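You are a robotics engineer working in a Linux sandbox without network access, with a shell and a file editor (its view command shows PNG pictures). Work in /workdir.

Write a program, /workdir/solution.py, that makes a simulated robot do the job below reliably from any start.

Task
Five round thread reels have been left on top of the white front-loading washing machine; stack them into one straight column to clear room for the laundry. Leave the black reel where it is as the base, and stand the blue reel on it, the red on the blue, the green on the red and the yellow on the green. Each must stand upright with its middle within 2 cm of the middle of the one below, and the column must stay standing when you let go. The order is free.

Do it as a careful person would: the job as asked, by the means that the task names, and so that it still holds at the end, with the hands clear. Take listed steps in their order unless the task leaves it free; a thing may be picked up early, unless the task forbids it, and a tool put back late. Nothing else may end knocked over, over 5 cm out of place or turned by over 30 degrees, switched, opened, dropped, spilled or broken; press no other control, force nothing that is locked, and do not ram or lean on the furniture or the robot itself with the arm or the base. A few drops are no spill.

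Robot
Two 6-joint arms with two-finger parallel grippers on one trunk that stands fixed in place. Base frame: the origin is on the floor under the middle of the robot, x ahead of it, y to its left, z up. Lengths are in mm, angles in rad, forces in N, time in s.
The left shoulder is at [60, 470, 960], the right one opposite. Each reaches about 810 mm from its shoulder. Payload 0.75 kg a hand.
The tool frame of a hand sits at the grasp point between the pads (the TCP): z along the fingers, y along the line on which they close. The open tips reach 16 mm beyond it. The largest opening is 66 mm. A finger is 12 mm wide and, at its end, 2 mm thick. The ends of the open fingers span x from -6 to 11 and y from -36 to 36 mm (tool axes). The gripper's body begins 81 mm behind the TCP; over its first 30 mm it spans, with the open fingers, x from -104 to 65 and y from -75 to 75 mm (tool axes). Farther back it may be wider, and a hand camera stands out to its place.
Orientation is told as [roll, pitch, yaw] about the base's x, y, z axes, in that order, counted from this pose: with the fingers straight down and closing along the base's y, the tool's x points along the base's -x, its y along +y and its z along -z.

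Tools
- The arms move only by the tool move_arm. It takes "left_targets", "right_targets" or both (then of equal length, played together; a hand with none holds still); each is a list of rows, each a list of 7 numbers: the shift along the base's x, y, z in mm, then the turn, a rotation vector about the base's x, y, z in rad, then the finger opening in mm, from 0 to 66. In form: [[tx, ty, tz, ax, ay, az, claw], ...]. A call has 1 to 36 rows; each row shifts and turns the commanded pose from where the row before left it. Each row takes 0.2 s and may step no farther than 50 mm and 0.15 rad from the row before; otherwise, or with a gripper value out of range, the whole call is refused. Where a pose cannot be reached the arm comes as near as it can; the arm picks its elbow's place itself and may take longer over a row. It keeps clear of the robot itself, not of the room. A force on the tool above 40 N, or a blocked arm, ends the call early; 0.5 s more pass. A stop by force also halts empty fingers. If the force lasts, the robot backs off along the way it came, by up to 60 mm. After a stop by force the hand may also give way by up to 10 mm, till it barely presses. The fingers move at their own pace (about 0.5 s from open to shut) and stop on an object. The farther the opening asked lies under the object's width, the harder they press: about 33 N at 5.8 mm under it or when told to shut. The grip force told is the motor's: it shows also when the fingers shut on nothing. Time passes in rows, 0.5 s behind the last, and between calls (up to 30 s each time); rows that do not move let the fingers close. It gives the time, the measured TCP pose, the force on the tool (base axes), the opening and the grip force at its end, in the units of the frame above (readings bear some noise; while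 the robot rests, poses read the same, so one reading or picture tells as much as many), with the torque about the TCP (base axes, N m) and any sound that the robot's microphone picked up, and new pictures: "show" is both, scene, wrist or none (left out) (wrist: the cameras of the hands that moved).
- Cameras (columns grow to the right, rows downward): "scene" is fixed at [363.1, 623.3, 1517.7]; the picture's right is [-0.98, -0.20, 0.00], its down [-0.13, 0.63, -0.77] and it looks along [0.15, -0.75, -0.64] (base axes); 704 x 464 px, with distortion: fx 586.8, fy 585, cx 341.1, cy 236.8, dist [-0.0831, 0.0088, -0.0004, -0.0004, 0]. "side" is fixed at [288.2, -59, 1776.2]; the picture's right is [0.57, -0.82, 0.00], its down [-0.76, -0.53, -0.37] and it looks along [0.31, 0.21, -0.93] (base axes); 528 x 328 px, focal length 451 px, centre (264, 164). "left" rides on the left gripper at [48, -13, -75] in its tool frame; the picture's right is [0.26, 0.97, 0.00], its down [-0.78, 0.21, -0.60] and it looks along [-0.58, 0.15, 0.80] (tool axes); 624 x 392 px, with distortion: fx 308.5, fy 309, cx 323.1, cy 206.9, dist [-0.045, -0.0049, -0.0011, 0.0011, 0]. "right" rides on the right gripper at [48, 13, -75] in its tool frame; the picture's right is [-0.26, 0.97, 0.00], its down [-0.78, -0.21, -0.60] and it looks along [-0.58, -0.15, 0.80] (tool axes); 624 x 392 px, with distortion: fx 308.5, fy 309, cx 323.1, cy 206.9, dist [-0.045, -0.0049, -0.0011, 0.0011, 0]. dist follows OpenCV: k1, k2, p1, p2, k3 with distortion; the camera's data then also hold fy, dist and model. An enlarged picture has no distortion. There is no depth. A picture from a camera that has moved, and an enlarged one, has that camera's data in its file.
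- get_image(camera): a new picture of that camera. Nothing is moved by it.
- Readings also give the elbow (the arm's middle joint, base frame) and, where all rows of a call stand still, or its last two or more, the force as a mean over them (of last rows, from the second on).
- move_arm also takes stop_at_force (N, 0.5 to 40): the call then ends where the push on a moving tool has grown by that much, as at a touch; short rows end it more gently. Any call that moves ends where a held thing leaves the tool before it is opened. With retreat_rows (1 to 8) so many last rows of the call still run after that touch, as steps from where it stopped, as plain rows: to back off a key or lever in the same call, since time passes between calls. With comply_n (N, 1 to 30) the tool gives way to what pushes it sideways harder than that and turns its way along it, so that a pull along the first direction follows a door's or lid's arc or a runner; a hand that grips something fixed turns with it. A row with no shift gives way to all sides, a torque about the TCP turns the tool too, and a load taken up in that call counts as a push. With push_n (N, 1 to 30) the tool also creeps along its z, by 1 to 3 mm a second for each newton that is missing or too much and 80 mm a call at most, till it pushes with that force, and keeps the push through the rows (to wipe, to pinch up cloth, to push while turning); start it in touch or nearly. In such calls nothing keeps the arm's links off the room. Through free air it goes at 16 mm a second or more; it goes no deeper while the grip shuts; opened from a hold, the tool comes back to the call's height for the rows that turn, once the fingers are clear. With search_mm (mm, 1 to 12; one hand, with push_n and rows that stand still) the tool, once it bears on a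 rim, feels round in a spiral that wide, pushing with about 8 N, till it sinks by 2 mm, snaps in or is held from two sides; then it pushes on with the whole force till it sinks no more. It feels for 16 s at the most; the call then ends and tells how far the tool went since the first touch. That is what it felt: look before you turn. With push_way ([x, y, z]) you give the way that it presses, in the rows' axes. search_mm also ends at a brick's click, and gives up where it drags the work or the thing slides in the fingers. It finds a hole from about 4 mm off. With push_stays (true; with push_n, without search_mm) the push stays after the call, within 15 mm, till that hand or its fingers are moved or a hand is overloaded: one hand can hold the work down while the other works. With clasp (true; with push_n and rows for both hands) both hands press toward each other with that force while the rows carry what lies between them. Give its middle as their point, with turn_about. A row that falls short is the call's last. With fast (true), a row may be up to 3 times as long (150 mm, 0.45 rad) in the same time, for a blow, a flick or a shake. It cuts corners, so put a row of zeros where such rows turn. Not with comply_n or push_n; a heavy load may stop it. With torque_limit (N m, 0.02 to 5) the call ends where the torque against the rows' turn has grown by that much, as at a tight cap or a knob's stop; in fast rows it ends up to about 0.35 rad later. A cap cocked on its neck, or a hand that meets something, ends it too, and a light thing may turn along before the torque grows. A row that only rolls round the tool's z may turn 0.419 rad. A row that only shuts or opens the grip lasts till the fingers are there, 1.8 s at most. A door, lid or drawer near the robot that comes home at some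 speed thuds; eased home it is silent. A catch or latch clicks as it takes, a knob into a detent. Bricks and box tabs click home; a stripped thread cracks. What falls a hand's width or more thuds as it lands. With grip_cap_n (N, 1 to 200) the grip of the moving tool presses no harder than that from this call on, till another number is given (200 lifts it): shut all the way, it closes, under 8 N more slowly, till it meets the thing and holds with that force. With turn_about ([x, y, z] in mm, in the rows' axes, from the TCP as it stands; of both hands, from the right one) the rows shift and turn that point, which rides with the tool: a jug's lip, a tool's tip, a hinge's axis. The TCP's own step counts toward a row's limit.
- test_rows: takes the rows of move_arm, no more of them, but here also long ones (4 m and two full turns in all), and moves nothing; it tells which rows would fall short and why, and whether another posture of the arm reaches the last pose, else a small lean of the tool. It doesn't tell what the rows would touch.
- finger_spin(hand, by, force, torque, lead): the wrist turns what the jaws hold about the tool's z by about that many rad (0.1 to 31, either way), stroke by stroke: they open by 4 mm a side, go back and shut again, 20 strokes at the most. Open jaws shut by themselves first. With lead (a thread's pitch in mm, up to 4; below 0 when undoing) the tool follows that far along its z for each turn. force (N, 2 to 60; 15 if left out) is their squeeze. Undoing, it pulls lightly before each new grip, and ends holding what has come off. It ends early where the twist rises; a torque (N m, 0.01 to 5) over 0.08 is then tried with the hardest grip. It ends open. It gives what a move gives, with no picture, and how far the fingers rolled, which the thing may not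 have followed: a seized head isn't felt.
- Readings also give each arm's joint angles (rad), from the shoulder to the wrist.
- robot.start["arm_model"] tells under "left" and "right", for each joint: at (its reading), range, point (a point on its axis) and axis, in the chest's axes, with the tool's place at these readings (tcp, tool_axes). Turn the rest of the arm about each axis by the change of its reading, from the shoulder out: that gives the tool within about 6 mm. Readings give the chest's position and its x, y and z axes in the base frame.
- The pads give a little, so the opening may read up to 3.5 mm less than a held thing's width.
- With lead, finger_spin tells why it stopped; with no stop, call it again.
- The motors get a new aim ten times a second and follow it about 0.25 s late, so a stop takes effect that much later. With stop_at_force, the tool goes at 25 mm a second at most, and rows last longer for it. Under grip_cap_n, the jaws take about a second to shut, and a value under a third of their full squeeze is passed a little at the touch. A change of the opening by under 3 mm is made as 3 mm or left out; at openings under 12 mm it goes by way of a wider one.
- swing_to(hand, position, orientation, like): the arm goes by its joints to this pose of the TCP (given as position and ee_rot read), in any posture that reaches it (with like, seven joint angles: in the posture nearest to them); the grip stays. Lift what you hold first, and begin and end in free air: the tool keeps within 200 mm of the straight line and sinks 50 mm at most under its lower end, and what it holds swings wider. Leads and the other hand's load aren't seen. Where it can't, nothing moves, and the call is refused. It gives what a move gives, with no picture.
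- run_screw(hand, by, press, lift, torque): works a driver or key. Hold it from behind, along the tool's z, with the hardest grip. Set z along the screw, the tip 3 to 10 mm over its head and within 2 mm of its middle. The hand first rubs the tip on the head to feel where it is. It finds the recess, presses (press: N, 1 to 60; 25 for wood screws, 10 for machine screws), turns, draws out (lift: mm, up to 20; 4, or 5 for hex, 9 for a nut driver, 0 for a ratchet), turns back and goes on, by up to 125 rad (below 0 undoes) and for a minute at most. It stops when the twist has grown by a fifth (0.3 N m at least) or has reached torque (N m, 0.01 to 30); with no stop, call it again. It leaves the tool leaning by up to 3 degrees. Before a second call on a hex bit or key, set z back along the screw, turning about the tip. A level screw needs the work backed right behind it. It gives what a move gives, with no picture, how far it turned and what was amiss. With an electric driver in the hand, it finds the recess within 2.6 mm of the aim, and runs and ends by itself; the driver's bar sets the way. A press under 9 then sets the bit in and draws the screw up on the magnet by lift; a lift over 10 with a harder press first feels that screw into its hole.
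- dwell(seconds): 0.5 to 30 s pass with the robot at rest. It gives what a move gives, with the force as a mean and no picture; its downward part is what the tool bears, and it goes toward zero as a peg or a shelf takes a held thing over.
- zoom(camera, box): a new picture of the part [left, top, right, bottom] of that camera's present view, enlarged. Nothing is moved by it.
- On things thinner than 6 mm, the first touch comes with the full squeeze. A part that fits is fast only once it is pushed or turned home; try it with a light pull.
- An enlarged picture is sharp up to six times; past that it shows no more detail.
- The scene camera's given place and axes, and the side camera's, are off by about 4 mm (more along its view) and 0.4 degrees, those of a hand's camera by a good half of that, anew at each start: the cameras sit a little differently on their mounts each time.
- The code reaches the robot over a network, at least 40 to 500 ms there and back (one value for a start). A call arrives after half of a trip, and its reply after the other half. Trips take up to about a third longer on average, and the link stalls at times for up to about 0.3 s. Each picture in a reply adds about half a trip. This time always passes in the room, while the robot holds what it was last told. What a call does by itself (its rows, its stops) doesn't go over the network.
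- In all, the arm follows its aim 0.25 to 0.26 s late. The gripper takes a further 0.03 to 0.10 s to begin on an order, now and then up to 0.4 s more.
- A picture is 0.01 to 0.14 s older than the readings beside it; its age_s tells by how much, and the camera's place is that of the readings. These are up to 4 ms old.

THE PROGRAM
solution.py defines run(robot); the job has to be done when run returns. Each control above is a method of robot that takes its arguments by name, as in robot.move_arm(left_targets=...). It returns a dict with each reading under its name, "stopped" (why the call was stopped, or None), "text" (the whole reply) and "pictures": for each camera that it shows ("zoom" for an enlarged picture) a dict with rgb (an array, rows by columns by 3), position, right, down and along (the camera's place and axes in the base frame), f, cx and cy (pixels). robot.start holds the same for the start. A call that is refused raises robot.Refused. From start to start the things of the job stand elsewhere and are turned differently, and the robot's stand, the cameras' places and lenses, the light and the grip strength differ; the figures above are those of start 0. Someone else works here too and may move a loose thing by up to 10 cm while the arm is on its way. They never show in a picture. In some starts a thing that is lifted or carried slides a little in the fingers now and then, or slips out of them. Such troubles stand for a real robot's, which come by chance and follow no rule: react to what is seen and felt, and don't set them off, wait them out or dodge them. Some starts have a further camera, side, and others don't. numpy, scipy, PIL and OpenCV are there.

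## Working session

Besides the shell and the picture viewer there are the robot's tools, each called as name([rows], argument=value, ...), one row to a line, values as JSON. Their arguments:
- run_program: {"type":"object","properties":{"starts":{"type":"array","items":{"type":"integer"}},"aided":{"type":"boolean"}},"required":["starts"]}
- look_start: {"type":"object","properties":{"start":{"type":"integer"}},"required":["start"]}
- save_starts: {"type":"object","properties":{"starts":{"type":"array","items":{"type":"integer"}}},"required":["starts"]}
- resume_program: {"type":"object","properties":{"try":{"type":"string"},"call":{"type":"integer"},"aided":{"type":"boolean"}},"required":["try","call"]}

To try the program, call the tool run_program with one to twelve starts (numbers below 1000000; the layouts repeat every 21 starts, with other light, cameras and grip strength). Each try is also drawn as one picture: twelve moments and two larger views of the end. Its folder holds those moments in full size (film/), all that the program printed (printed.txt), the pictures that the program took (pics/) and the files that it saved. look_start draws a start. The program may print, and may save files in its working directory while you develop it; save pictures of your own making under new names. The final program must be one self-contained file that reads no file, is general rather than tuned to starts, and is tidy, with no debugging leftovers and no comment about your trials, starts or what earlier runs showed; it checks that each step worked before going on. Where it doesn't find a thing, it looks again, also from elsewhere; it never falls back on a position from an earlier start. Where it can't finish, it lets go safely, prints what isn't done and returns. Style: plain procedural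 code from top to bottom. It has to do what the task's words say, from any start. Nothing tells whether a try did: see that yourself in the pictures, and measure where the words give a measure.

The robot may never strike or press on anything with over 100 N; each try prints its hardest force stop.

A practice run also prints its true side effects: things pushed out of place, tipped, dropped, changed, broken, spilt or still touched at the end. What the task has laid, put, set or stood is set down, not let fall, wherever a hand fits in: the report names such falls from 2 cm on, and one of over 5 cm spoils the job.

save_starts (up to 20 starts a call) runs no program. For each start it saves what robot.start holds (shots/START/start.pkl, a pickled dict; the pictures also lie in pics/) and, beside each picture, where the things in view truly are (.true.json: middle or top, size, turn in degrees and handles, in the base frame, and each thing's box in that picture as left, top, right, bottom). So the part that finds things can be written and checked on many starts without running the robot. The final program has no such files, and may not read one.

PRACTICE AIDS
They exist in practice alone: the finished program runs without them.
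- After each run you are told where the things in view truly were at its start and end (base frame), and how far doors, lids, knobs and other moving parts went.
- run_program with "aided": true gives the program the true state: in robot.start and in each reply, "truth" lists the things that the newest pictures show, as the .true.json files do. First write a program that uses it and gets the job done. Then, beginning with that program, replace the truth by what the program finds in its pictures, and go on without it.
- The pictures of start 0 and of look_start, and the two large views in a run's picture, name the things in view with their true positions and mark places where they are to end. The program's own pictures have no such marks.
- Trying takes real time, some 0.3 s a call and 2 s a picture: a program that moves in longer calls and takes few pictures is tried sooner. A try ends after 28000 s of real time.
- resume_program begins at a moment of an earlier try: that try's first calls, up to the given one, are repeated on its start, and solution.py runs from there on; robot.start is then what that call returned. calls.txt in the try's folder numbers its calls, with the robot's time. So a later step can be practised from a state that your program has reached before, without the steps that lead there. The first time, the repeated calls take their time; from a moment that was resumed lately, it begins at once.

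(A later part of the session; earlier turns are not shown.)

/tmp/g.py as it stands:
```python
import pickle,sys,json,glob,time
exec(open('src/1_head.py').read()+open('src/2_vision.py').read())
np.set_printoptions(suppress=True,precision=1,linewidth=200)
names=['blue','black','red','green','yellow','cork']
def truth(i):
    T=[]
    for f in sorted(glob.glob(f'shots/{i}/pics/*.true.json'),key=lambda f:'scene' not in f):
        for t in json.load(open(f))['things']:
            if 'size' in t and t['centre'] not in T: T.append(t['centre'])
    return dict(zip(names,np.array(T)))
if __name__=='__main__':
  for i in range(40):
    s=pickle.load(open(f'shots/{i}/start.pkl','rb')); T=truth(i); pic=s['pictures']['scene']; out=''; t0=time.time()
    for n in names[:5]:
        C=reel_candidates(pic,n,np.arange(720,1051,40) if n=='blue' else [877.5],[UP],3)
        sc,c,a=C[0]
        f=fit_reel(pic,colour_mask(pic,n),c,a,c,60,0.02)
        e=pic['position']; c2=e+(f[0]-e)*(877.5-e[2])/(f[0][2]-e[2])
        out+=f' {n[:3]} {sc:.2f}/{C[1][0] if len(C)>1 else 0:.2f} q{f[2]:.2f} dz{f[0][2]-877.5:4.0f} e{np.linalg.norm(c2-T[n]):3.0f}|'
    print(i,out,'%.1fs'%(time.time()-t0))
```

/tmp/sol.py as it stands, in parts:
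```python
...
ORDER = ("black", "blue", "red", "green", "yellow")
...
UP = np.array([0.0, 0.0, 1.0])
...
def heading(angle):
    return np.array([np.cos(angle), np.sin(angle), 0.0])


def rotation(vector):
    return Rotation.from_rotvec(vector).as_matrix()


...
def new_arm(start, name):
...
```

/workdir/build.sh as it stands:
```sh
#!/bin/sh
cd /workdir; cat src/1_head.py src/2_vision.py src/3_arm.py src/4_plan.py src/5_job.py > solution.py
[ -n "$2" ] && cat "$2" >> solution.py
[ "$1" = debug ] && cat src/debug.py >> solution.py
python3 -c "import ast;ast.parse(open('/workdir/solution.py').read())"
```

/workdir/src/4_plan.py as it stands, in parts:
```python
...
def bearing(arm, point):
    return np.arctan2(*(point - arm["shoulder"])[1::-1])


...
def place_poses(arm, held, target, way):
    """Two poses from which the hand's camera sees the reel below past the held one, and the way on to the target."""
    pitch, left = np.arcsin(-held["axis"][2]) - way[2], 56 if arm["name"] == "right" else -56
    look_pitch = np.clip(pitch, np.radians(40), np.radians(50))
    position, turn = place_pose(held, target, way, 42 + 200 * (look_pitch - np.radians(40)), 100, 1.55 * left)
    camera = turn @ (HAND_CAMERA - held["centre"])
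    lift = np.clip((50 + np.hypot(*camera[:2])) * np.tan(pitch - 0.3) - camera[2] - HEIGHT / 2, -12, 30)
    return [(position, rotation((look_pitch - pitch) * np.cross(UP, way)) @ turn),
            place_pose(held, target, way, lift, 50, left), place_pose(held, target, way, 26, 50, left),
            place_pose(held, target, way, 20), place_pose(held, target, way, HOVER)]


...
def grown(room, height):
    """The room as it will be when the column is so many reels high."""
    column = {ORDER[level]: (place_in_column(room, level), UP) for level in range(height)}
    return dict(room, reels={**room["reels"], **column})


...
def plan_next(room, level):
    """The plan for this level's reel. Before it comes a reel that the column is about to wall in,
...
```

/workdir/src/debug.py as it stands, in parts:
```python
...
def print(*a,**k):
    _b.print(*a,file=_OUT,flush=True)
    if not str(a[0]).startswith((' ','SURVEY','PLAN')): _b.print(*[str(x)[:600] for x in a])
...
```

```bash
cd /workdir && python3 - <<'E'
def sub(f,a,b):
    s=open(f).read(); assert s.count(a)==1,(f,a,s.count(a)); open(f,'w').write(s.replace(a,b))
sub('src/4_plan.py','42 + 200 * (look_pitch - np.radians(40)), 100, 1.55 * left)','46 + 220 * (look_pitch - np.radians(40)), 120, 1.7 * left)')
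E
./build.sh; cp solution.py /tmp/sol.py; python3 /tmp/q.py | head -6
cat > /tmp/l.py <<'E'
exec(open('/tmp/g.py').read().split("if __name__")[0])
exec(open('/tmp/sol.py').read())
for seed in [int(a) for a in sys.argv[1:]]:
    rng=np.random.default_rng(seed); i=seed%21
    s=pickle.load(open(f'shots/{i}/start.pkl','rb')); T=truth(i)
    arms=[new_arm(s,n) for n in ('left','right')]
    for a in arms: a['shift']=rng.normal(size=3)*5; a['tilt']=rotation(np.radians(rng.normal(size=3)*[3,1.5,0]))
    room={'arms':arms,'top':850,'reels':{n:(T[n]+[0,0,.5],UP) for n in ORDER},'base':T['black']+[0,0,.5],'corks':[(T['cork'],18)],'ground':Delaunay([T[n][:2] for n in ORDER])}
    lv=int(rng.integers(1,5)); room=grown(room,lv); c=ORDER[lv]
    while True:
        p=T[c]+rng.uniform(0,1)*(T['black']-T[c])+rng.normal(size=3)*50; p[2]=866
        if all(np.linalg.norm((p-q)[:2])>48 for q in [T['cork']]+[v[0] for k,v in room['reels'].items() if k!=c]): break
    ang=rng.uniform(0,np.pi); room['reels'][c]=(p,heading(ang)); t0=time.time()
    out='%s at %s ang %.0f  col %s | rel l %.0f r %.0f | dist l %.0f r %.0f'%(c,p[:2].round(),np.degrees(ang),T['black'][:2].round(),*[(np.degrees(ang-bearing(a,p))+90)%180-90 for a in arms],*[np.linalg.norm((p-a['shoulder'])[:2]) for a in arms])
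    try:
        r,poses,arm,c,spot=plan_next(room,lv); z=poses[-1][1][:,2]
        out+='  %s:%s p%.0f s%.0f r%.0f%s'%(c[0],arm['name'][0],np.degrees(np.arcsin(-z[2])),np.degrees(np.arctan2(z[1],z[0])-bearing(arm,poses[-1][0])),r,' |' if spot is None else ' ->%s'%spot[:2])
    except Setback as e: out+='  FAIL'
    print(seed,out,'%.0fs'%(time.time()-t0),flush=True)
E
export OMP_NUM_THREADS=1 OPENBLAS_NUM_THREADS=1; (python3 /tmp/l.py $(seq 0 24) > /tmp/p1.txt &  python3 /tmp/l.py $(seq 25 49) > /tmp/p2.txt; wait); cat /tmp/p1.txt /tmp/p2.txt
```

```text
20.0 pick 11.236114479953573 place 6.937141345381912 [4. 0.] [np.float64(23.0), np.float64(13.9), np.float64(23.0), np.float64(-inf), np.float64(-inf), np.float64(-inf)]
      [[0.53, 1.12], [0.87, 0.4], [0.73, 0.52], [0.16, 0.75], [0.28, 0.67]]
25.0 pick 9.969835011110375 place 3.619390265365844 [7.9 0. ] [np.float64(22.0), np.float64(10.9), np.float64(23.0), np.float64(-inf), np.float64(-inf), np.float64(-inf)]
      [[0.59, 1.08], [0.76, 0.56], [0.64, 0.66], [0.16, 0.84], [0.16, 0.82]]
29.999999999999996 pick 8.947533672076256 place -inf None [np.float64(20.6), np.float64(4.8), np.float64(23.0), np.float64(-inf), np.float64(-inf), np.float64(-inf)]
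      [[0.63, 1.05], [0.59, 0.75], [0.49, 0.82], [0.16, 0.93], [0.16, 0.91]]
0 red at [502. -71.] ang 69  col [589.  24.] | rel l -60 r 27 | dist l 698 r 596  r:r p45 s27 r10 | 0s
1 yellow at [600. -20.] ang 50  col [603.  50.] | rel l -87 r 11 | dist l 729 r 703  y:r p50 s17 r-8 ->[570. -45.] 4s
2 green at [630.  97.] ang 123  col [586.  77.] | rel l -24 r 78 | dist l 681 r 804  g:l p38 s-38 r-3 | 9s
3 red at [462. -80.] ang 117  col [548.  38.] | rel l -9 r 73 | dist l 681 r 560  r:l p45 s-9 r10 | 7s
4 yellow at [480. 104.] ang 167  col [542.  34.] | rel l 28 r -67 | dist l 558 r 711  y:l p40 s28 r11 | 0s
5 red at [ 532. -187.] ang 89  col [523. -99.] | rel l -37 r 58 | dist l 809 r 550  r:r p39 s48 r7 | 6s
6 green at [582.  68.] ang 78  col [605. -11.] | rel l -65 r 32 | dist l 659 r 750  g:l p47 s-45 r1 | 5s
7 green at [630.  93.] ang 143  col [602.  -3.] | rel l -4 r -82 | dist l 683 r 801  g:l p47 s-23 r1 | 5s
8 blue at [512.  72.] ang 106  col [588. -42.] | rel l -32 r 56 | dist l 602 r 706  b:l p50 s-32 r7 | 5s
9 green at [637. -47.] ang 127  col [586. -94.] | rel l -11 r -89 | dist l 774 r 715  FAIL 7s
10 green at [559.  81.] ang 134  col [594. 127.] | rel l -8 r 86 | dist l 633 r 744  g:l p45 s-2 r-4 | 8s
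11 red at [519.   0.] ang 92  col [581.  66.] | rel l -42 r 47 | dist l 657 r 657  r:r p50 s47 r7 | 6s
12 red at [496. -10.] ang 167  col [589.  68.] | rel l 35 r -60 | dist l 649 r 634  r:l p40 s30 r10 | 6s
13 yellow at [ 649. -199.] ang 21  col [ 585. -121.] | rel l 70 r -4 | dist l 892 r 649  y:r p42 s13 r2 | 5s
14 blue at [576. -28.] ang 117  col [599. -97.] | rel l -19 r 76 | dist l 717 r 680  b:l p40 s-19 r-1 ->[540.   0.] 18s
15 yellow at [636. -40.] ang 170  col [617. -98.] | rel l 32 r -47 | dist l 769 r 719  FAIL 4s
16 red at [ 398. -129.] ang 73  col [ 551. -103.] | rel l -46 r 28 | dist l 688 r 480  r:r p50 s28 r7 | 6s
17 green at [672. 142.] ang 102  col [586.  52.] | rel l -50 r 57 | dist l 695 r 866  g:l p38 s-36 r4 | 4s
18 green at [610.  13.] ang 121  col [548. -26.] | rel l -19 r 80 | dist l 715 r 732  g:l p40 s-19 r7 | 4s
19 yellow at [692. -14.] ang 80  col [572.  13.] | rel l -63 r 44 | dist l 796 r 779  FAIL 4s
20 green at [644. 103.] ang 1  col [642. -32.] | rel l 33 r -44 | dist l 690 r 818  g:l p40 s33 r-0 ->[570.  45.] 8s
21 green at [705. 224.] ang 33  col [589.  24.] | rel l 54 r -14 | dist l 690 r 948  g:l p38 s40 r4 | 5s
22 red at [506. -67.] ang 34  col [603.  50.] | rel l 84 r -8 | dist l 698 r 601  r:r p49 s-22 r4 | 5s
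23 red at [520. -12.] ang 123  col [586.  77.] | rel l -11 r 78 | dist l 666 r 650  r:l p45 s-11 r10 | 1s
24 red at [620.   9.] ang 68  col [548.  38.] | rel l -72 r 28 | dist l 725 r 737  r:r p38 s13 r-0 | 12s
25 red at [507. -33.] ang 25  col [542.  34.] | rel l 73 r -20 | dist l 673 r 625  r:r p45 s-20 r10 | 0s
26 blue at [442. -33.] ang 153  col [523. -99.] | rel l 25 r -76 | dist l 632 r 580  b:l p45 s25 r9 | 7s
27 red at [ 568. -145.] ang 161  col [605. -11.] | rel l 32 r -52 | dist l 797 r 603  r:r p45 s-52 r10 | 0s
28 green at [737.  60.] ang 94  col [602.  -3.] | rel l -55 r 56 | dist l 791 r 859  FAIL 8s
29 yellow at [ 598. -106.] ang 76  col [588. -42.] | rel l -57 r 42 | dist l 788 r 650  y:r p45 s42 r10 | 0s
30 green at [652.  44.] ang 134  col [586. -94.] | rel l -10 r -87 | dist l 729 r 784  g:l p40 s-10 r1 ->[540.   0.] 4s
31 blue at [548. 142.] ang 93  col [594. 127.] | rel l -53 r 42 | dist l 588 r 783  b:l p42 s-36 r2 | 4s
32 green at [616. 131.] ang 59  col [581.  66.] | rel l -90 r 12 | dist l 651 r 819  FAIL 7s
33 blue at [559. 167.] ang 4  col [589.  68.] | rel l 35 r -48 | dist l 584 r 809  b:l p40 s35 r11 | 0s
34 red at [ 533. -111.] ang 154  col [ 585. -121.] | rel l 25 r -63 | dist l 750 r 594  r:r p42 s-47 r5 | 5s
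35 green at [682. 103.] ang 104  col [599. -97.] | rel l -46 r 61 | dist l 722 r 846  g:l p38 s-32 r-16 ->[540.   0.] 7s
36 blue at [ 693. -129.] ang 87  col [617. -98.] | rel l -49 r 59 | dist l 871 r 719  FAIL 14s
37 yellow at [ 505. -201.] ang 127  col [ 551. -103.] | rel l 4 r -84 | dist l 805 r 520  y:r p39 s-75 r8 | 5s
38 red at [568. -45.] ang 150  col [586.  52.] | rel l 15 r -70 | dist l 723 r 662  r:l p40 s20 r8 | 6s
39 red at [ 499. -112.] ang 145  col [548. -26.] | rel l 18 r -74 | dist l 729 r 567  r:r p40 s-74 r10 | 0s
40 blue at [472.  64.] ang 144  col [572.  13.] | rel l 8 r -89 | dist l 578 r 675  b:l p38 s22 r4 | 5s
41 red at [576.  27.] ang 11  col [642. -32.] | rel l 51 r -33 | dist l 680 r 717  r:r p42 s-17 r3 | 4s
42 yellow at [624. -49.] ang 11  col [589.  24.] | rel l 54 r -25 | dist l 766 r 704  y:r p40 s-20 r1 ->[540. -75.] 5s
43 blue at [518. 167.] ang 171  col [603.  50.] | rel l 25 r -63 | dist l 549 r 785  b:l p40 s25 r11 | 0s
44 red at [497. -43.] ang 138  col [586.  77.] | rel l 8 r -86 | dist l 674 r 611  r:l p50 s8 r7 | 6s
45 blue at [462.  -0.] ang 8  col [548.  38.] | rel l 58 r -41 | dist l 619 r 618  b:l p39 s48 r8 | 7s
46 yellow at [609. -61.] ang 152  col [542.  34.] | rel l 16 r -65 | dist l 764 r 685  FAIL 3s
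47 yellow at [ 626. -147.] ang 129  col [523. -99.] | rel l -4 r -81 | dist l 837 r 652  FAIL 3s
48 red at [529.  -4.] ang 128  col [605. -11.] | rel l -7 r 83 | dist l 666 r 661  r:l p50 s-7 r7 | 5s
49 blue at [623.  55.] ang 25  col [602.  -3.] | rel l 62 r -18 | dist l 700 r 770  FAIL 14s
```

```bash
cd /workdir; ./build.sh debug
```

```text
(no output)
```

run_program(starts=[1,14,20,5,7,10])

```text
start 1: the program ran to its end; ended at 617 s after 299 calls; force stops 0; side effects: reel5 tipped; reel5 is still touched; picture: runs/011_start1/film.png
truly, at the start (base frame, mm): thread reel middle [540.0, 211.0, 877.0], turned -92.0 degrees; thread reel middle [603.0, 50.0, 877.0], turned 122.0 degrees; thread reel middle [559.0, -60.0, 877.0], turned -93.0 degrees; thread reel middle [652.0, 199.0, 877.0], turned 152.0 degrees; thread reel middle [664.0, -45.0, 877.0], turned 5.0 degrees; cork middle [480.0, -130.0, 865.0], turned -90.0 degrees; washing machine program dial middle [372.0, -25.0, 776.0], turned to 0.0 degrees (shut 0.0, open 315.0); washing machine power button middle [380.0, -180.0, 760.0], slid to -0.0 (shut 0.0, open 2.0); washing machine start button middle [380.0, -285.0, 760.0], slid to -0.0 (shut 0.0, open 2.0); washing machine soap drawer middle [463.0, 155.0, 770.0], slid to 0.0 (shut 0.0, open 200.0)
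truly, at the end (base frame, mm): thread reel middle [603.0, 48.0, 932.0], turned -73.0 degrees; thread reel middle [603.0, 50.0, 877.0], turned 122.0 degrees; thread reel middle [603.0, 48.0, 987.0], turned -103.0 degrees; thread reel middle [606.0, 49.0, 1042.0], turned 111.0 degrees; thread reel middle [309.0, 176.0, 1127.0], turned 92.0 degrees; cork middle [480.0, -130.0, 865.0], turned -90.0 degrees; washing machine program dial middle [372.0, -25.0, 776.0], turned to 0.0 degrees (shut 0.0, open 315.0); washing machine power button middle [380.0, -180.0, 760.0], slid to -0.0 (shut 0.0, open 2.0); washing machine start button middle [380.0, -285.0, 760.0], slid to -0.0 (shut 0.0, open 2.0); washing machine soap drawer middle [463.0, 155.0, 770.0], slid to 0.0 (shut 0.0, open 200.0)
truly, parts that move: washing machine program dial turns from 0 (shut) to 315 (open) degrees: 0 at the start, 0 to 0 on the way, 0 at the end; washing machine power button slides from 0 (shut) to 2 (open) mm: -0 at the start, -0 to -0 on the way, -0 at the end; washing machine start button slides from 0 (shut) to 2 (open) mm: -0 at the start, -0 to -0 on the way, -0 at the end; washing machine soap drawer slides from 0 (shut) to 200 (open) mm: 0 at the start, 0 to 0 on the way, 0 at the end; spin dryer lid turns from 0 (shut) to 92 (open) degrees: -0 at the start, -0 to -0 on the way, -0 at the end; spin dryer lock lever turns from 0 (shut) to 60 (open) degrees: -0 at the start, -0 to -0 on the way, -0 at the end; spin dryer power switch turns from 0 (shut) to 60 (open) degrees: -0 at the start, -0 to -0 on the way, -0 at the end
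the left arm does not reach that pose
the left arm does not reach that pose
CRASH Traceback (most recent call last):
  File "solution.py", line 1216, in _
    try: old(_Robot(robot))
         ~~~^^^^^^^^^^^^^^^
  File "solution.py", line 1125, in run
    bring_next(robot, room, level)
    ~~~~~~~~~~^^^^^^^^^^^^^^^^^^^^
  File "solution.py", line 1100, in bring_next
    rating, way = best_place(room, arm, held, target)
                  ~~~~~~~~~~^^^^^^^^^^^^^^^^^^^^^^^^^
  File "solution.py", line 1148, in <lambda>
    globals()[name]=lambda *a,**k: f(old,*a,**k)
                                   ~^^^^^^^^^^^^
  File "solution.py", line 1194, in _
    if 'tries' in held: p

start 14: the program ran to its end; ended at 624 s after 333 calls; force stops 0; side effects: none; picture: runs/011_start14/film.png
truly, at the start (base frame, mm): thread reel middle [535.0, 143.0, 877.0], turned -48.0 degrees; thread reel middle [599.0, -97.0, 877.0], turned -9.0 degrees; thread reel middle [525.0, -164.0, 877.0], turned -137.0 degrees; thread reel middle [659.0, 135.0, 877.0], turned -11.0 degrees; thread reel middle [664.0, -128.0, 877.0], turned 58.0 degrees; cork middle [480.0, -214.0, 865.0], turned -90.0 degrees; washing machine program dial middle [372.0, -25.0, 776.0], turned to 0.0 degrees (shut 0.0, open 315.0); washing machine power button middle [380.0, -180.0, 760.0], slid to -0.0 (shut 0.0, open 2.0)
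truly, at the end (base frame, mm): thread reel middle [598.0, -100.0, 932.0], turned -47.0 degrees; thread reel middle [598.0, -97.0, 877.0], turned -9.0 degrees; thread reel middle [596.0, -98.0, 987.0], turned -154.0 degrees; thread reel middle [597.0, -100.0, 1042.0], turned -24.0 degrees; thread reel middle [599.0, -101.0, 1097.0], turned 23.0 degrees; cork middle [480.0, -214.0, 865.0], turned -90.0 degrees; washing machine program dial middle [372.0, -25.0, 776.0], turned to 0.0 degrees (shut 0.0, open 315.0); washing machine power button middle [380.0, -180.0, 760.0], slid to -0.0 (shut 0.0, open 2.0); washing machine soap drawer middle [463.0, 156.0, 770.0], slid to 0.0 (shut 0.0, open 200.0)
truly, parts that move: washing machine program dial turns from 0 (shut) to 315 (open) degrees: 0 at the start, 0 to 0 on the way, 0 at the end; washing machine power button slides from 0 (shut) to 2 (open) mm: -0 at the start, -0 to -0 on the way, -0 at the end; washing machine soap drawer slides from 0 (shut) to 200 (open) mm: 0 at the start, 0 to 0 on the way, 0 at the end; spin dryer lid turns from 0 (shut) to 92 (open) degrees: -0 at the start, -0 to -0 on the way, -0 at the end; spin dryer power switch turns from 0 (shut) to 60 (open) degrees: -0 at the start, -0 to -0 on the way, -0 at the end; spin dryer lock lever turns from 0 (shut) to 60 (open) degrees: -0 at the start, -0 to -0 on the way, -0 at the end
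done: the five reels stand in one column

start 20: the program ran to its end; ended at 689 s after 318 calls; force stops 0; side effects: reel13 tipped; reel13 is still touched; picture: runs/011_start20/film.png
truly, at the start (base frame, mm): thread reel middle [562.0, 168.0, 877.0], turned -173.0 degrees; thread reel middle [642.0, -32.0, 877.0], turned 107.0 degrees; thread reel middle [574.0, -97.0, 877.0], turned 49.0 degrees; thread reel middle [709.0, 159.0, 877.0], turned -85.0 degrees; thread reel middle [690.0, -83.0, 877.0], turned 2.0 degrees; cork middle [530.0, -148.0, 865.0], turned -90.0 degrees; washing machine program dial middle [422.0, 25.0, 776.0], turned to 0.0 degrees (shut 0.0, open 315.0); washing machine power button middle [430.0, -130.0, 760.0], slid to -0.0 (shut 0.0, open 2.0); washing machine soap drawer middle [513.0, 206.0, 770.0], slid to 0.0 (shut 0.0, open 200.0); washing machine start button middle [430.0, -235.0, 760.0], slid to -0.0 (shut 0.0, open 2.0)
truly, at the end (base frame, mm): thread reel middle [640.0, -32.0, 932.0], turned -134.0 degrees; thread reel middle [638.0, -34.0, 877.0], turned 107.0 degrees; thread reel middle [642.0, -33.0, 987.0], turned 44.0 degrees; thread reel middle [276.0, -69.0, 1073.0], turned -122.0 degrees; thread reel middle [690.0, -83.0, 877.0], turned 2.0 degrees; cork middle [530.0, -148.0, 865.0], turned -90.0 degrees; washing machine program dial middle [422.0, 25.0, 776.0], turned to 0.0 degrees (shut 0.0, open 315.0); washing machine soap drawer middle [513.0, 206.0, 770.0], slid to 0.0 (shut 0.0, open 200.0)
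truly, parts that move: washing machine program dial turns from 0 (shut) to 315 (open) degrees: 0 at the start, 0 to 0 on the way, 0 at the end; washing machine power button slides from 0 (shut) to 2 (open) mm: -0 at the start, -0 to -0 on the way, -0 at the end; washing machine soap drawer slides from 0 (shut) to 200 (open) mm: 0 at the start, 0 to 0 on the way, 0 at the end; washing machine start button slides from 0 (shut) to 2 (open) mm: -0 at the start, -0 to -0 on the way, -0 at the end; washing machine door turns from 0 (shut) to 130 (open) degrees: 0 at the start, 0 to 0 on the way, 0 at the end
the right arm does not reach that pose
CRASH Traceback (most recent call last):
  File "solution.py", line 1216, in _
    try: old(_Robot(robot))
         ~~~^^^^^^^^^^^^^^^
  File "solution.py", line 1125, in run
    bring_next(robot, room, level)
    ~~~~~~~~~~^^^^^^^^^^^^^^^^^^^^
  File "solution.py", line 1100, in bring_next
    rating, way = best_place(room, arm, held, target)
                  ~~~~~~~~~~^^^^^^^^^^^^^^^^^^^^^^^^^
  File "solution.py", line 1148, in <lambda>
    globals()[name]=lambda *a,**k: f(old,*a,**k)
                                   ~^^^^^^^^^^^^
  File "solution.py", line 1194, in _
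    if 'tries' in held: p

start 5: the program ran to its end; ended at 505 s after 268 calls; force stops 0; side effects: none; picture: runs/011_start5/film.png
truly, at the start (base frame, mm): thread reel middle [467.0, 46.0, 877.0], turned -15.0 degrees; thread reel middle [523.0, -99.0, 877.0], turned -30.0 degrees; thread reel middle [470.0, -159.0, 877.0], turned -35.0 degrees; thread reel middle [592.0, 16.0, 877.0], turned 3.0 degrees; thread reel middle [588.0, -192.0, 877.0], turned 179.0 degrees; cork middle [422.0, -300.0, 865.0], turned -90.0 degrees; washing machine program dial middle [372.0, -75.0, 776.0], turned to 0.0 degrees (shut 0.0, open 315.0); washing machine power button middle [380.0, -230.0, 760.0], slid to -0.0 (shut 0.0, open 2.0); washing machine soap drawer middle [463.0, 105.0, 770.0], slid to 0.0 (shut 0.0, open 200.0); washing machine start button middle [380.0, -335.0, 760.0], slid to -0.0 (shut 0.0, open 2.0)
truly, at the end (base frame, mm): thread reel middle [524.0, -97.0, 932.0], turned -15.0 degrees; thread reel middle [523.0, -99.0, 877.0], turned -30.0 degrees; thread reel middle [524.0, -97.0, 987.0], turned -4.0 degrees; thread reel middle [524.0, -96.0, 1042.0], turned -3.0 degrees; thread reel middle [526.0, -95.0, 1097.0], turned 173.0 degrees; cork middle [422.0, -300.0, 865.0], turned -90.0 degrees; washing machine program dial middle [372.0, -75.0, 776.0], turned to 0.0 degrees (shut 0.0, open 315.0); washing machine power button middle [380.0, -230.0, 760.0], slid to -0.0 (shut 0.0, open 2.0); washing machine soap drawer middle [463.0, 105.0, 770.0], slid to 0.0 (shut 0.0, open 200.0); washing machine start button middle [380.0, -335.0, 760.0], slid to -0.0 (shut 0.0, open 2.0)
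truly, parts that move: washing machine program dial turns from 0 (shut) to 315 (open) degrees: 0 at the start, 0 to 0 on the way, 0 at the end; washing machine power button slides from 0 (shut) to 2 (open) mm: -0 at the start, -0 to -0 on the way, -0 at the end; washing machine soap drawer slides from 0 (shut) to 200 (open) mm: 0 at the start, 0 to 0 on the way, 0 at the end; washing machine start button slides from 0 (shut) to 2 (open) mm: -0 at the start, -0 to -0 on the way, -0 at the end
done: the five reels stand in one column

start 7: the program ran to its end; ended at 573 s after 269 calls; force stops 0; side effects: none; picture: runs/011_start7/film.png
truly, at the start (base frame, mm): thread reel middle [519.0, 114.0, 877.0], turned -74.0 degrees; thread reel middle [602.0, -3.0, 877.0], turned -70.0 degrees; thread reel middle [533.0, -128.0, 877.0], turned 74.0 degrees; thread reel middle [655.0, 108.0, 877.0], turned 53.0 degrees; thread reel middle [648.0, -162.0, 877.0], turned 151.0 degrees; cork middle [480.0, -207.0, 865.0], turned -90.0 degrees; washing machine program dial middle [372.0, -125.0, 776.0], turned to 0.0 degrees (shut 0.0, open 315.0); washing machine soap drawer middle [463.0, 55.0, 770.0], slid to 0.0 (shut 0.0, open 200.0); washing machine power button middle [380.0, -280.0, 760.0], slid to -0.0 (shut 0.0, open 2.0)
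truly, at the end (base frame, mm): thread reel middle [602.0, -1.0, 932.0], turned -52.0 degrees; thread reel middle [601.0, -3.0, 877.0], turned -70.0 degrees; thread reel middle [603.0, -3.0, 987.0], turned 141.0 degrees; thread reel middle [605.0, -5.0, 1042.0], turned 4.0 degrees; thread reel middle [606.0, 0.0, 1097.0], turned 155.0 degrees; cork middle [480.0, -207.0, 865.0], turned -90.0 degrees; washing machine program dial middle [372.0, -125.0, 776.0], turned to 0.0 degrees (shut 0.0, open 315.0); washing machine soap drawer middle [463.0, 55.0, 770.0], slid to 0.0 (shut 0.0, open 200.0); washing machine power button middle [380.0, -280.0, 760.0], slid to -0.0 (shut 0.0, open 2.0)
truly, parts that move: washing machine program dial turns from 0 (shut) to 315 (open) degrees: 0 at the start, 0 to 0 on the way, 0 at the end; washing machine soap drawer slides from 0 (shut) to 200 (open) mm: 0 at the start, 0 to 0 on the way, 0 at the end; washing machine power button slides from 0 (shut) to 2 (open) mm: -0 at the start, -0 to -0 on the way, -0 at the end; spin dryer lid turns from 0 (shut) to 92 (open) degrees: -0 at the start, -0 to -0 on the way, -0 at the end; spin dryer lock lever turns from 0 (shut) to 60 (open) degrees: -0 at the start, -0 to -0 on the way, -0 at the end; washing machine start button slides from 0 (shut) to 2 (open) mm: -0 at the start, -0 to -0 on the way, -0 at the end; spin dryer power switch turns from 0 (shut) to 60 (open) degrees: -0 at the start, -0 to -0 on the way, -0 at the end; extractor shutter lever turns from 0 (shut) to 60 (open) degrees: -0 at the start, -0 to -0 on the way, -0 at the end
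the left arm does not reach that pose
the right arm does not reach that pose
done: the five reels stand in one column

start 10: the program ran to its end; ended at 516 s after 268 calls; force stops 0; side effects: none; picture: runs/011_start10/film.png
truly, at the start (base frame, mm): thread reel middle [546.0, 191.0, 877.0], turned -48.0 degrees; thread reel middle [594.0, 127.0, 877.0], turned -176.0 degrees; thread reel middle [540.0, -106.0, 877.0], turned 47.0 degrees; thread reel middle [649.0, 171.0, 877.0], turned 119.0 degrees; thread reel middle [644.0, -91.0, 877.0], turned 108.0 degrees; cork middle [480.0, -209.0, 865.0], turned -90.0 degrees; washing machine program dial middle [372.0, -25.0, 776.0], turned to 0.0 degrees (shut 0.0, open 315.0); washing machine power button middle [380.0, -180.0, 760.0], slid to -0.0 (shut 0.0, open 2.0); washing machine start button middle [380.0, -285.0, 760.0], slid to -0.0 (shut 0.0, open 2.0); washing machine soap drawer middle [463.0, 155.0, 770.0], slid to 0.0 (shut 0.0, open 200.0)
truly, at the end (base frame, mm): thread reel middle [597.0, 127.0, 932.0], turned -10.0 degrees; thread reel middle [594.0, 127.0, 877.0], turned -176.0 degrees; thread reel middle [598.0, 126.0, 987.0], turned 85.0 degrees; thread reel middle [600.0, 125.0, 1042.0], turned 153.0 degrees; thread reel middle [602.0, 123.0, 1097.0], turned 103.0 degrees; cork middle [480.0, -209.0, 865.0], turned -90.0 degrees; washing machine program dial middle [372.0, -25.0, 776.0], turned to 0.0 degrees (shut 0.0, open 315.0); washing machine power button middle [380.0, -180.0, 760.0], slid to -0.0 (shut 0.0, open 2.0); washing machine start button middle [380.0, -285.0, 760.0], slid to -0.0 (shut 0.0, open 2.0); washing machine soap drawer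 middle [463.0, 155.0, 770.0], slid to 0.0 (shut 0.0, open 200.0)
truly, parts that move: washing machine program dial turns from 0 (shut) to 315 (open) degrees: 0 at the start, 0 to 0 on the way, 0 at the end; washing machine power button slides from 0 (shut) to 2 (open) mm: -0 at the start, -0 to -0 on the way, -0 at the end; washing machine start button slides from 0 (shut) to 2 (open) mm: -0 at the start, -0 to -0 on the way, -0 at the end; washing machine soap drawer slides from 0 (shut) to 200 (open) mm: 0 at the start, 0 to 0 on the way, 0 at the end; spin dryer lid turns from 0 (shut) to 92 (open) degrees: -0 at the start, -0 to -0 on the way, -0 at the end; extractor fan power switch turns from 0 (shut) to 60 (open) degrees: -0 at the start, -0 to -0 on the way, -0 at the end; spin dryer power switch turns from 0 (shut) to 60 (open) degrees: -0 at the start, -0 to -0 on the way, -0 at the end; extractor shutter lever turns from 0 (shut) to 60 (open) degrees: -0 at the start, -0 to -0 on the way, -0 at the end
done: the five reels stand in one column
```

```bash
cd /workdir/runs && for s in 1 20 7; do echo "=== $s"; grep -n 'does not reach' -B16 011_start$s/log.txt | grep -v SURVEY | cut -c1-200; grep 'PLAN\|place way' 011_start$s/log.txt; done
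```

```text
=== 1
225-      move l 1 by [ 0.9 -1.3  5.9] err [ 0.1  0.5 -1.9] [ 0.8 -0.6 -0.4] lag [ 0. 25. -2.  3. -5. -2.] q [ 0.4  0.8  0.9  0.3 -0.9] F 9 t 523.6
226-   reg yellow 6 True #98 q0.65 v1.00 dshift [-0.7  0.4 -0.1] shift [-0.8 -1.   6.5] tilt [-4.9  1.7 -0. ]
227-      move l 2 by [-44.3  31.5  72.2] err [ 0.1  1.4 -7.2] [ 0.3  0.5 -0.1] lag [-3. 31. -6.  1.  1.  1.] q [ 0.7  1.1  1.   0.3 -1. ] F 17 t 539.4
228-   held #99 q0.75 v1.00 [-4.4 -0.4 -0.5] pitch 29.3 roll 1.6 open 30.4
229-   place way: rate 21.9 swing 0
230-      move l 1 by [-67.9  67.8 201.1] err [-1.   0.4 -4.2] [ 0.3  0.5 -0.1] lag [ -1.  40. -17.   2.   2.   1.] q [ 1.1  1.   0.3  0.9 -0.3] F 10 t 543.6
231-   held #100 q0.67 v1.00 [-5.3  0.1 -3. ] pitch 30.6 roll 1.8 open 30.4
232-   reg green 40 True #101 q0.73 v1.00 dshift [-20.8  21.7 -10.3] shift [-21.6  20.7  -3.8] tilt [-6.1 -5.6 -0.3]
233-      move l 1 by [ 22.7 -23.4  12.6] err [-1.5 -0.  -2.1] [ 0.4  0.4 -0.2] lag [  1.   6.  -6.   5. -12.  -4.] q [ 0.9  0.6  0.2  1.2 -0.2] F 26 t 555.7
234-   held #102 q0.70 v1.00 [-4.1 -0.5 -0.4] pitch 29.2 roll 1.7 open 30.4
235-   reg green 14 True #103 q0.79 v1.00 dshift [-3.1  1.3  6.7] shift [-24.7  22.    2.9] tilt [-5.  -5.5 -0.4]
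236-      move l 1 by [ 83.3 -10.3 -36.9] err [-1.7 -0.9 -1.3] [ 0.   0.1 -0.5] lag [  2.   1. -12.   6.   2.  -7.] q [ 0.8  0.6  0.2  0.8 -0.2] F 11 t 560.3
237-   held #104 q0.73 v1.00 [-4.4 -0.  -0.6] pitch 29.9 roll 1.2 open 30.4
238-   reg green 12 True #105 q0.62 v0.75 dshift [ 10.2 -10.7   4.5] shift [-14.5  11.3   7.3] tilt [-4.8 -4.7 -0.4]
239-      move l 1 by [-8.8 11.3 11. ] err [ 1.9  1.1 -3. ] [0.1 0.2 0.3] lag [-3. 27. -2. -0. -4.  2.] q [ 0.9  0.7  0.2  0.8 -0.2] F 21 t 564.5
240-      move l 1 by [-1.9 -1.1  3. ] err [ 0.3  0.9 -2.9] [ 0.4  0.5 -0.1] lag [-4. 43. -7.  6. -6. -7.] q [ 0.9  0.7  0.2  0.8 -0.2] F 14 t 565.8
241:the left arm does not reach that pose
242-      move l 1 by [-244.8  144.2   14.5] err [ 0.  -0.4  4.5] [-0.5 -0.4 -0.1] lag [  1.  21.  13.  -0. -10.  -1.] q [ 1.3  1.  -0.   1.8 -0.9] F 14 t 573.7
244-   place way: rate 9.4 swing -10
245-      move l 1 by [ 164.2 -104.9   10.2] err [-1.5 -0.6 -1.1] [0.2 0.2 0.3] lag [  5.   6.  -6. -10.  -9.  13.] q [ 1.1  0.9 -0.   1.   0.1] F 9 t 585.6
246-   held #110 q0.81 v1.00 [-4.7 -0.  -1.1] pitch 30.4 roll 1.3 open 30.4
247-   reg green 40 True #111 q0.89 v1.00 dshift [-11.4  19.9 -14.2] shift [-25.9  31.2  -6.9] tilt [-6.8 -7.2 -0.4]
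248-      move l 1 by [ 13.2 -19.5  14.9] err [-0.5  0.6 -3.7] [ 0.4  0.2 -0.2] lag [ -1.   3. -18.   1.  -2.  -4.] q [ 0.9  0.6 -0.   1.2  0.1] F 20 t 594.2
249-   held #112 q0.61 v1.00 [-4.9 -0.1 -1.4] pitch 31.9 roll 0.9 open 30.1
250-   reg green 14 True #113 q0.90 v1.00 dshift [ 1.2 -2.3  8.7] shift [-24.7  28.9   1.8] tilt [-5.7 -5.7 -0.4]
251-      move l 1 by [ 75.9 -22.4 -43.8] err [-0.5 -1.1 -2.3] [0.1 0.2 0. ] lag [ 4.  9. -2. -6. -4.  7.] q [ 0.9  0.8 -0.1  0.6  0.2] F 9 t 599.4
252-   held #114 q0.76 v1.00 [-3.9 -0.2 -0.8] pitch 32.0 roll 0.8 open 30.1
253-   reg green 12 True #115 q0.61 v0.78 dshift [-0.7 -9.2  5.7] shift [-25.4  19.7   7.5] tilt [-5.6 -5.  -0.3]
254-      move l 1 by [ 1.2 10.5 16.2] err [  1.2  -0.5 -10.5] [ 0.8  0.9 -0.2] lag [ 2. 54. -8.  0. -7. -0.] q [ 0.9  0.8 -0.2  0.6  0.2] F 9 t 602.1
255-      move l 1 by [-1.2  0.5 10.5] err [ 0.   1.5 -0.3] [ 0.3 -0.  -0. ] lag [-3. 51. -8.  1. -7. -5.] q [ 0.9  0.8 -0.2  0.6  0.2] F 7 t 603.7
256:the left arm does not reach that pose
PLAN blue left pitch 45 swing -30 direct rate 22.2 cpu 0.6
   place way: rate 23.9 swing 0
PLAN red left pitch 40 swing 10 direct rate 17.0 cpu 0.8
   place way: rate 21.9 swing 0
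PLAN green left pitch 30 swing 20 direct rate 18.8 cpu 0.5
   place way: rate 22.7 swing 0
PLAN yellow right pitch 35 swing 0 RELAY [570.  -45.  880.6] rate 3.1 cpu 4.0
   place way: rate 21.9 swing 40
PLAN yellow left pitch 30 swing 10 direct rate 11.5 cpu 0.7
   place way: rate 21.9 swing 0
   place way: rate 9.4 swing -10
    if 'tries' in held: print('   place way: rate %.1f swing %.0f'%(r[0],np.degrees(np.arctan2(r[1][1],r[1][0])-bearing(arm,target))))
=== 20
258-      move r 1 by [ 30.4   8.7 -18. ] err [-1.  -1.2 -5.5] [-0.3  0.5  0.1] lag [  1.   9. -12.  -5.  -3.   0.] q [ 0.5  0.8 -1.1  0.5  1.2] F 17 t 638.9
259-      move r 1 by [1.  1.2 5.5] err [-0.8 -0.7 -4.7] [-0.3  0.4  0.1] lag [  0.  44. -12. -10.   3.   2.] q [ 0.5  0.8 -1.1  0.5  1.2] F 5 t 640.4
260-   reg green 8 True #113 q0.86 v1.00 dshift [1.5 1.9 0.4] shift [2.3 1.3 4.1] tilt [ 5.5  1.9 -0. ]
261-      move r 1 by [18.8  8.3 -8.3] err [-1.4 -1.7 -5.4] [-0.5  0.3 -0.1] lag [ -1.   8. -15.   6.  -8.  -8.] q [ 0.4  0.7 -1.1  0.5  1.2] F 19 t 645.5
262-      move r 1 by [1.4 1.7 5.4] err [-1.3  0.4 -2.8] [-0.1  0.4  0.1] lag [ -2.  42. -10.  -5.  -7.   2.] q [ 0.4  0.7 -1.1  0.5  1.2] F 10 t 647.3
263-      move r 1 by [ 1.3 -0.4  2.8] err [ 0.4 -0.6 -1. ] [ 0.1  0.2 -0.2] lag [-2. 44. -8. -5. -0.  0.] q [ 0.4  0.7 -1.1  0.5  1.2] F 4 t 648.8
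264-   reg green 6 True #114 q0.80 v1.00 dshift [0.1 1.2 0.2] shift [2.5 2.5 4.4] tilt [ 5.2  2.4 -0.1]
265-      move r 2 by [-52.1 -25.   65.8] err [  0.3  -1.  -12.2] [-0.5  0.7  0.1] lag [ 3. 39. -5.  1.  1. -8.] q [ 0.7  1.  -1.1  0.5  1.3] F 18 t 665.1
266-   held #115 q0.79 v1.00 [ 5.5 -1.6  0.2] pitch 30.4 roll 0.1 open 29.8
267-   place way: rate 14.4 swing 0
268-      move r 1 by [-25.7 -51.3 160.1] err [-0.   0.7 -8.5] [-0.4  0.7 -0.2] lag [ -2.  49. -15.   5.   3. -11.] q [ 1.   1.  -0.3  0.8  0.3] F 10 t 669.3
269-   held #116 q0.71 v1.00 [ 4.7 -2.  -1.1] pitch 34.7 roll -0.0 open 29.8
270-   reg red 40 True #117 q0.83 v1.00 dshift [-18.5 -13.   -4. ] shift [-16.  -10.5   0.3] tilt [ 5.9 -1.3  0.1]
271-      move r 1 by [19.1 13.2 10.9] err [-1.7  0.5 -3.4] [-0.5  0.5  0.3] lag [ -1.   9.  -4.  -8. -14.   8.] q [ 0.9  0.7 -0.2  1.   0.2] F 20 t 676.7
272-   held #118 q0.43 v1.00 [ 5.7 -2.  -1.2] pitch 44.0 roll -0.0 open 29.8
273-   reg red 14 True #119 q0.91 v1.00 dshift [0.  1.6 1.9] shift [-16.   -8.9   2.2] tilt [ 5.3 -1.3  0.1]
274:the right arm does not reach that pose
PLAN blue left pitch 45 swing -30 RELAY [570.  45. 882.] rate 10.6 cpu 8.6
   place way: rate 23.0 swing 20
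PLAN blue right pitch 35 swing -20 direct rate 17.6 cpu 4.3
   place way: rate 21.1 swing -10
PLAN red right pitch 50 swing 10 RELAY [570.   0. 882.] rate 10.7 cpu 5.3
   place way: rate 22.5 swing 0
PLAN red right pitch 30 swing -20 direct rate 17.1 cpu 1.0
   place way: rate 20.5 swing -10
PLAN green left pitch 45 swing -0 RELAY [570.  45. 882.] rate 4.8 cpu 4.4
   place way: rate 23.5 swing -10
PLAN green right pitch 30 swing -20 direct rate 11.3 cpu 0.9
   place way: rate 14.4 swing 0
    if 'tries' in held: print('   place way: rate %.1f swing %.0f'%(r[0],np.degrees(np.arctan2(r[1][1],r[1][0])-bearing(arm,target))))
=== 7
121-      move l 1 by [1.6 0.7 4.5] err [-1.  -1.1 -3.1] [ 0.1  0.2 -0.3] lag [  1.  47. -15.  -1.   5.   2.] q [ 0.5  0.9  1.3  0.5 -1.5] F 7 t 285.2
122-   reg green 6 True #60 q0.83 v1.00 dshift [ 0.1 -0.1 -0.2] shift [ 7.6 16.8  1.2] tilt [-3.   2.4  0.1]
123-      move l 2 by [-55.5  11.2  67.3] err [ 1.1  2.  -6. ] [0.3 0.3 0.3] lag [-4. 49. -0. -2. -0.  4.] q [ 0.7  1.2  1.3  0.5 -1.5] F 22 t 299.5
124-   held #61 q0.77 v1.00 [ 0.3 -0.4 -0.3] pitch 29.4 roll 0.2 open 29.2
125-   place way: rate 17.4 swing 0
126-      move l 1 by [-151.8 -117.9  149. ] err [-0.9 -0.5 -6.8] [ 0.7  0.3 -0. ] lag [  2.  46. -15.  -7.   0.   6.] q [ 1.   1.   0.4  0.8 -0.4] F 9 t 304.2
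127-   held #62 q0.64 v1.00 [ 0.7 -0.1 -2. ] pitch 29.6 roll 0.2 open 28.8
128-   reg red 40 True #63 q0.88 v1.00 dshift [-13.2  -2.2  -1.8] shift [-5.6 14.5 -0.6] tilt [-3.7 -0.2 -0. ]
129-      move l 1 by [15.1  1.5  8.2] err [-2.1 -0.5 -2.9] [ 0.4  0.2 -0.3] lag [  3.   6. -11.   3.  -7.  -3.] q [ 0.9  0.9  0.3  0.9 -0.3] F 14 t 308.6
130-   held #64 q0.67 v1.00 [ 0.9  0.4 -1.7] pitch 29.6 roll 0.0 open 28.8
131-   reg red 14 True #65 q0.92 v1.00 dshift [-0.6 -1.5  1. ] shift [-6.3 13.   0.4] tilt [-3.6 -0.5 -0. ]
132-      move l 1 by [ 81.  -14.  -36.4] err [-0.6 -0.1 -5. ] [0.4 0.4 0.1] lag [ 1. 10. -8. -1. -9.  3.] q [ 0.8  0.8  0.3  0.6 -0.3] F 17 t 316.1
133-   held #66 q0.65 v1.00 [ 0.9 -0.6 -1.3] pitch 30.6 roll -0.3 open 28.8
134-   reg red 12 True #67 q0.73 v0.84 dshift [6.7 0.9 4.4] shift [ 0.5 13.9  4.8] tilt [-3.7 -0.2 -0. ]
135-      move l 1 by [-5.7  0.  19.4] err [  0.8  -0.1 -11.3] [0.5 0.7 0.1] lag [ -2.  51. -18.  -3.   8.   5.] q [ 0.8  0.8  0.2  0.6 -0.2] F 9 t 319.6
136-      move l 1 by [-0.8  0.1 11.3] err [-1.  -0.1  1.8] [ 0.2  0.  -0. ] lag [ -0.  50. -12.  -4.  -2.   3.] q [ 0.8  0.8  0.2  0.6 -0.2] F 8 t 321.2
137:the left arm does not reach that pose
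--
180-      move r 1 by [1.4 0.2 3.5] err [-0.5 -0.3 -2.5] [-0.2  0.4 -0.1] lag [ -0.  42.  -8.  14.  -0. -10.] q [ 0.6  1.1  1.5  0.5 -1.7] F 5 t 446.7
181-   reg yellow 6 True #91 q0.78 v1.00 dshift [ 1.1 -1.4 -0.3] shift [-5.7 24.8 -3.4] tilt [-5.1 -1.7  0.1]
182-      move r 2 by [-39.3 -40.2  68. ] err [ 0.2  0.3 -6.6] [-0.1  0.6  0.1] lag [-1. 52.  2.  2. -0. -0.] q [ 0.8  1.4  1.4  0.6 -1.7] F 20 t 455.7
183-   held #92 q0.83 v1.00 [ 0.1 -1.4 -0.6] pitch 30.7 roll -0.6 open 29.8
184-   place way: rate 13.9 swing 0
185-      move r 1 by [-160.3  194.4  204.3] err [ 0.8  0.2 -7.2] [-0.4  0.7  0.2] lag [  5.  46. -15. -16.   2.  13.] q [ 1.1  1.  -0.1  0.8  0.2] F 8 t 461.5
186-   held #93 q0.83 v1.00 [-0.1 -1.4 -0.9] pitch 31.4 roll -0.3 open 29.8
187-   reg green 40 True #94 q0.86 v1.00 dshift [ -7.5 -14.9  -1.3] shift [-13.2   9.9  -4.7] tilt [-3.5 -8.3 -0.2]
188-      move r 1 by [ 6.8 14.8  8.2] err [-1.1 -0.2 -3.1] [-0.3  0.5  0.1] lag [  0.   5. -13.  -4.  -7.   2.] q [ 0.9  0.7 -0.   1.   0.2] F 24 t 468.9
189-   held #95 q0.88 v1.00 [ 0.1 -1.3 -0.6] pitch 30.5 roll -0.5 open 29.8
190-   reg green 14 True #96 q0.84 v1.00 dshift [ 0.1 -2.2  2. ] shift [-13.1   7.7  -2.7] tilt [-3.7 -8.  -0.2]
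191-      move r 1 by [ 79.7  17.7 -35.8] err [-1.3  1.  -1.1] [0.1 0.1 0.2] lag [ -1.   4. -12.  -5.  -0.   3.] q [0.8 0.6 0.  0.8 0.1] F 7 t 476.4
192-   held #97 q0.86 v1.00 [ 0.1 -1.1 -0.1] pitch 30.6 roll -0.3 open 29.8
193-   reg green 12 True #98 q0.82 v0.81 dshift [5.4 3.5 2.7] shift [-7.7 11.1 -0. ] tilt [-4.1 -7.6 -0.1]
194-      move r 1 by [-4.3 -4.9 15.9] err [  1.5   0.1 -12.7] [-1.1  1.  -0.2] lag [ 2. 54. -8. -3. -7.  4.] q [0.8 0.6 0.  0.8 0.1] F 13 t 479.8
195-      move r 1 by [-1.5 -0.1 12.7] err [ 0.6 -1.3 -0.4] [-0.1  0.  -0.3] lag [  2.  53. -10.   4.  -7.  -2.] q [0.8 0.6 0.  0.8 0.1] F 13 t 481.4
196:the right arm does not reach that pose
PLAN blue left pitch 40 swing -30 direct rate 17.5 cpu 0.8
   place way: rate 20.3 swing 0
PLAN red right pitch 30 swing -50 direct rate 17.2 cpu 0.6
   place way: rate 22.6 swing 20
PLAN green left pitch 30 swing 20 direct rate 14.2 cpu 0.5
   place way: rate 17.4 swing 0
   place way: rate 8.1 swing -10
PLAN yellow right pitch 30 swing 20 direct rate 8.6 cpu 5.1
   place way: rate 13.9 swing 0
   place way: rate 3.7 swing 10
```

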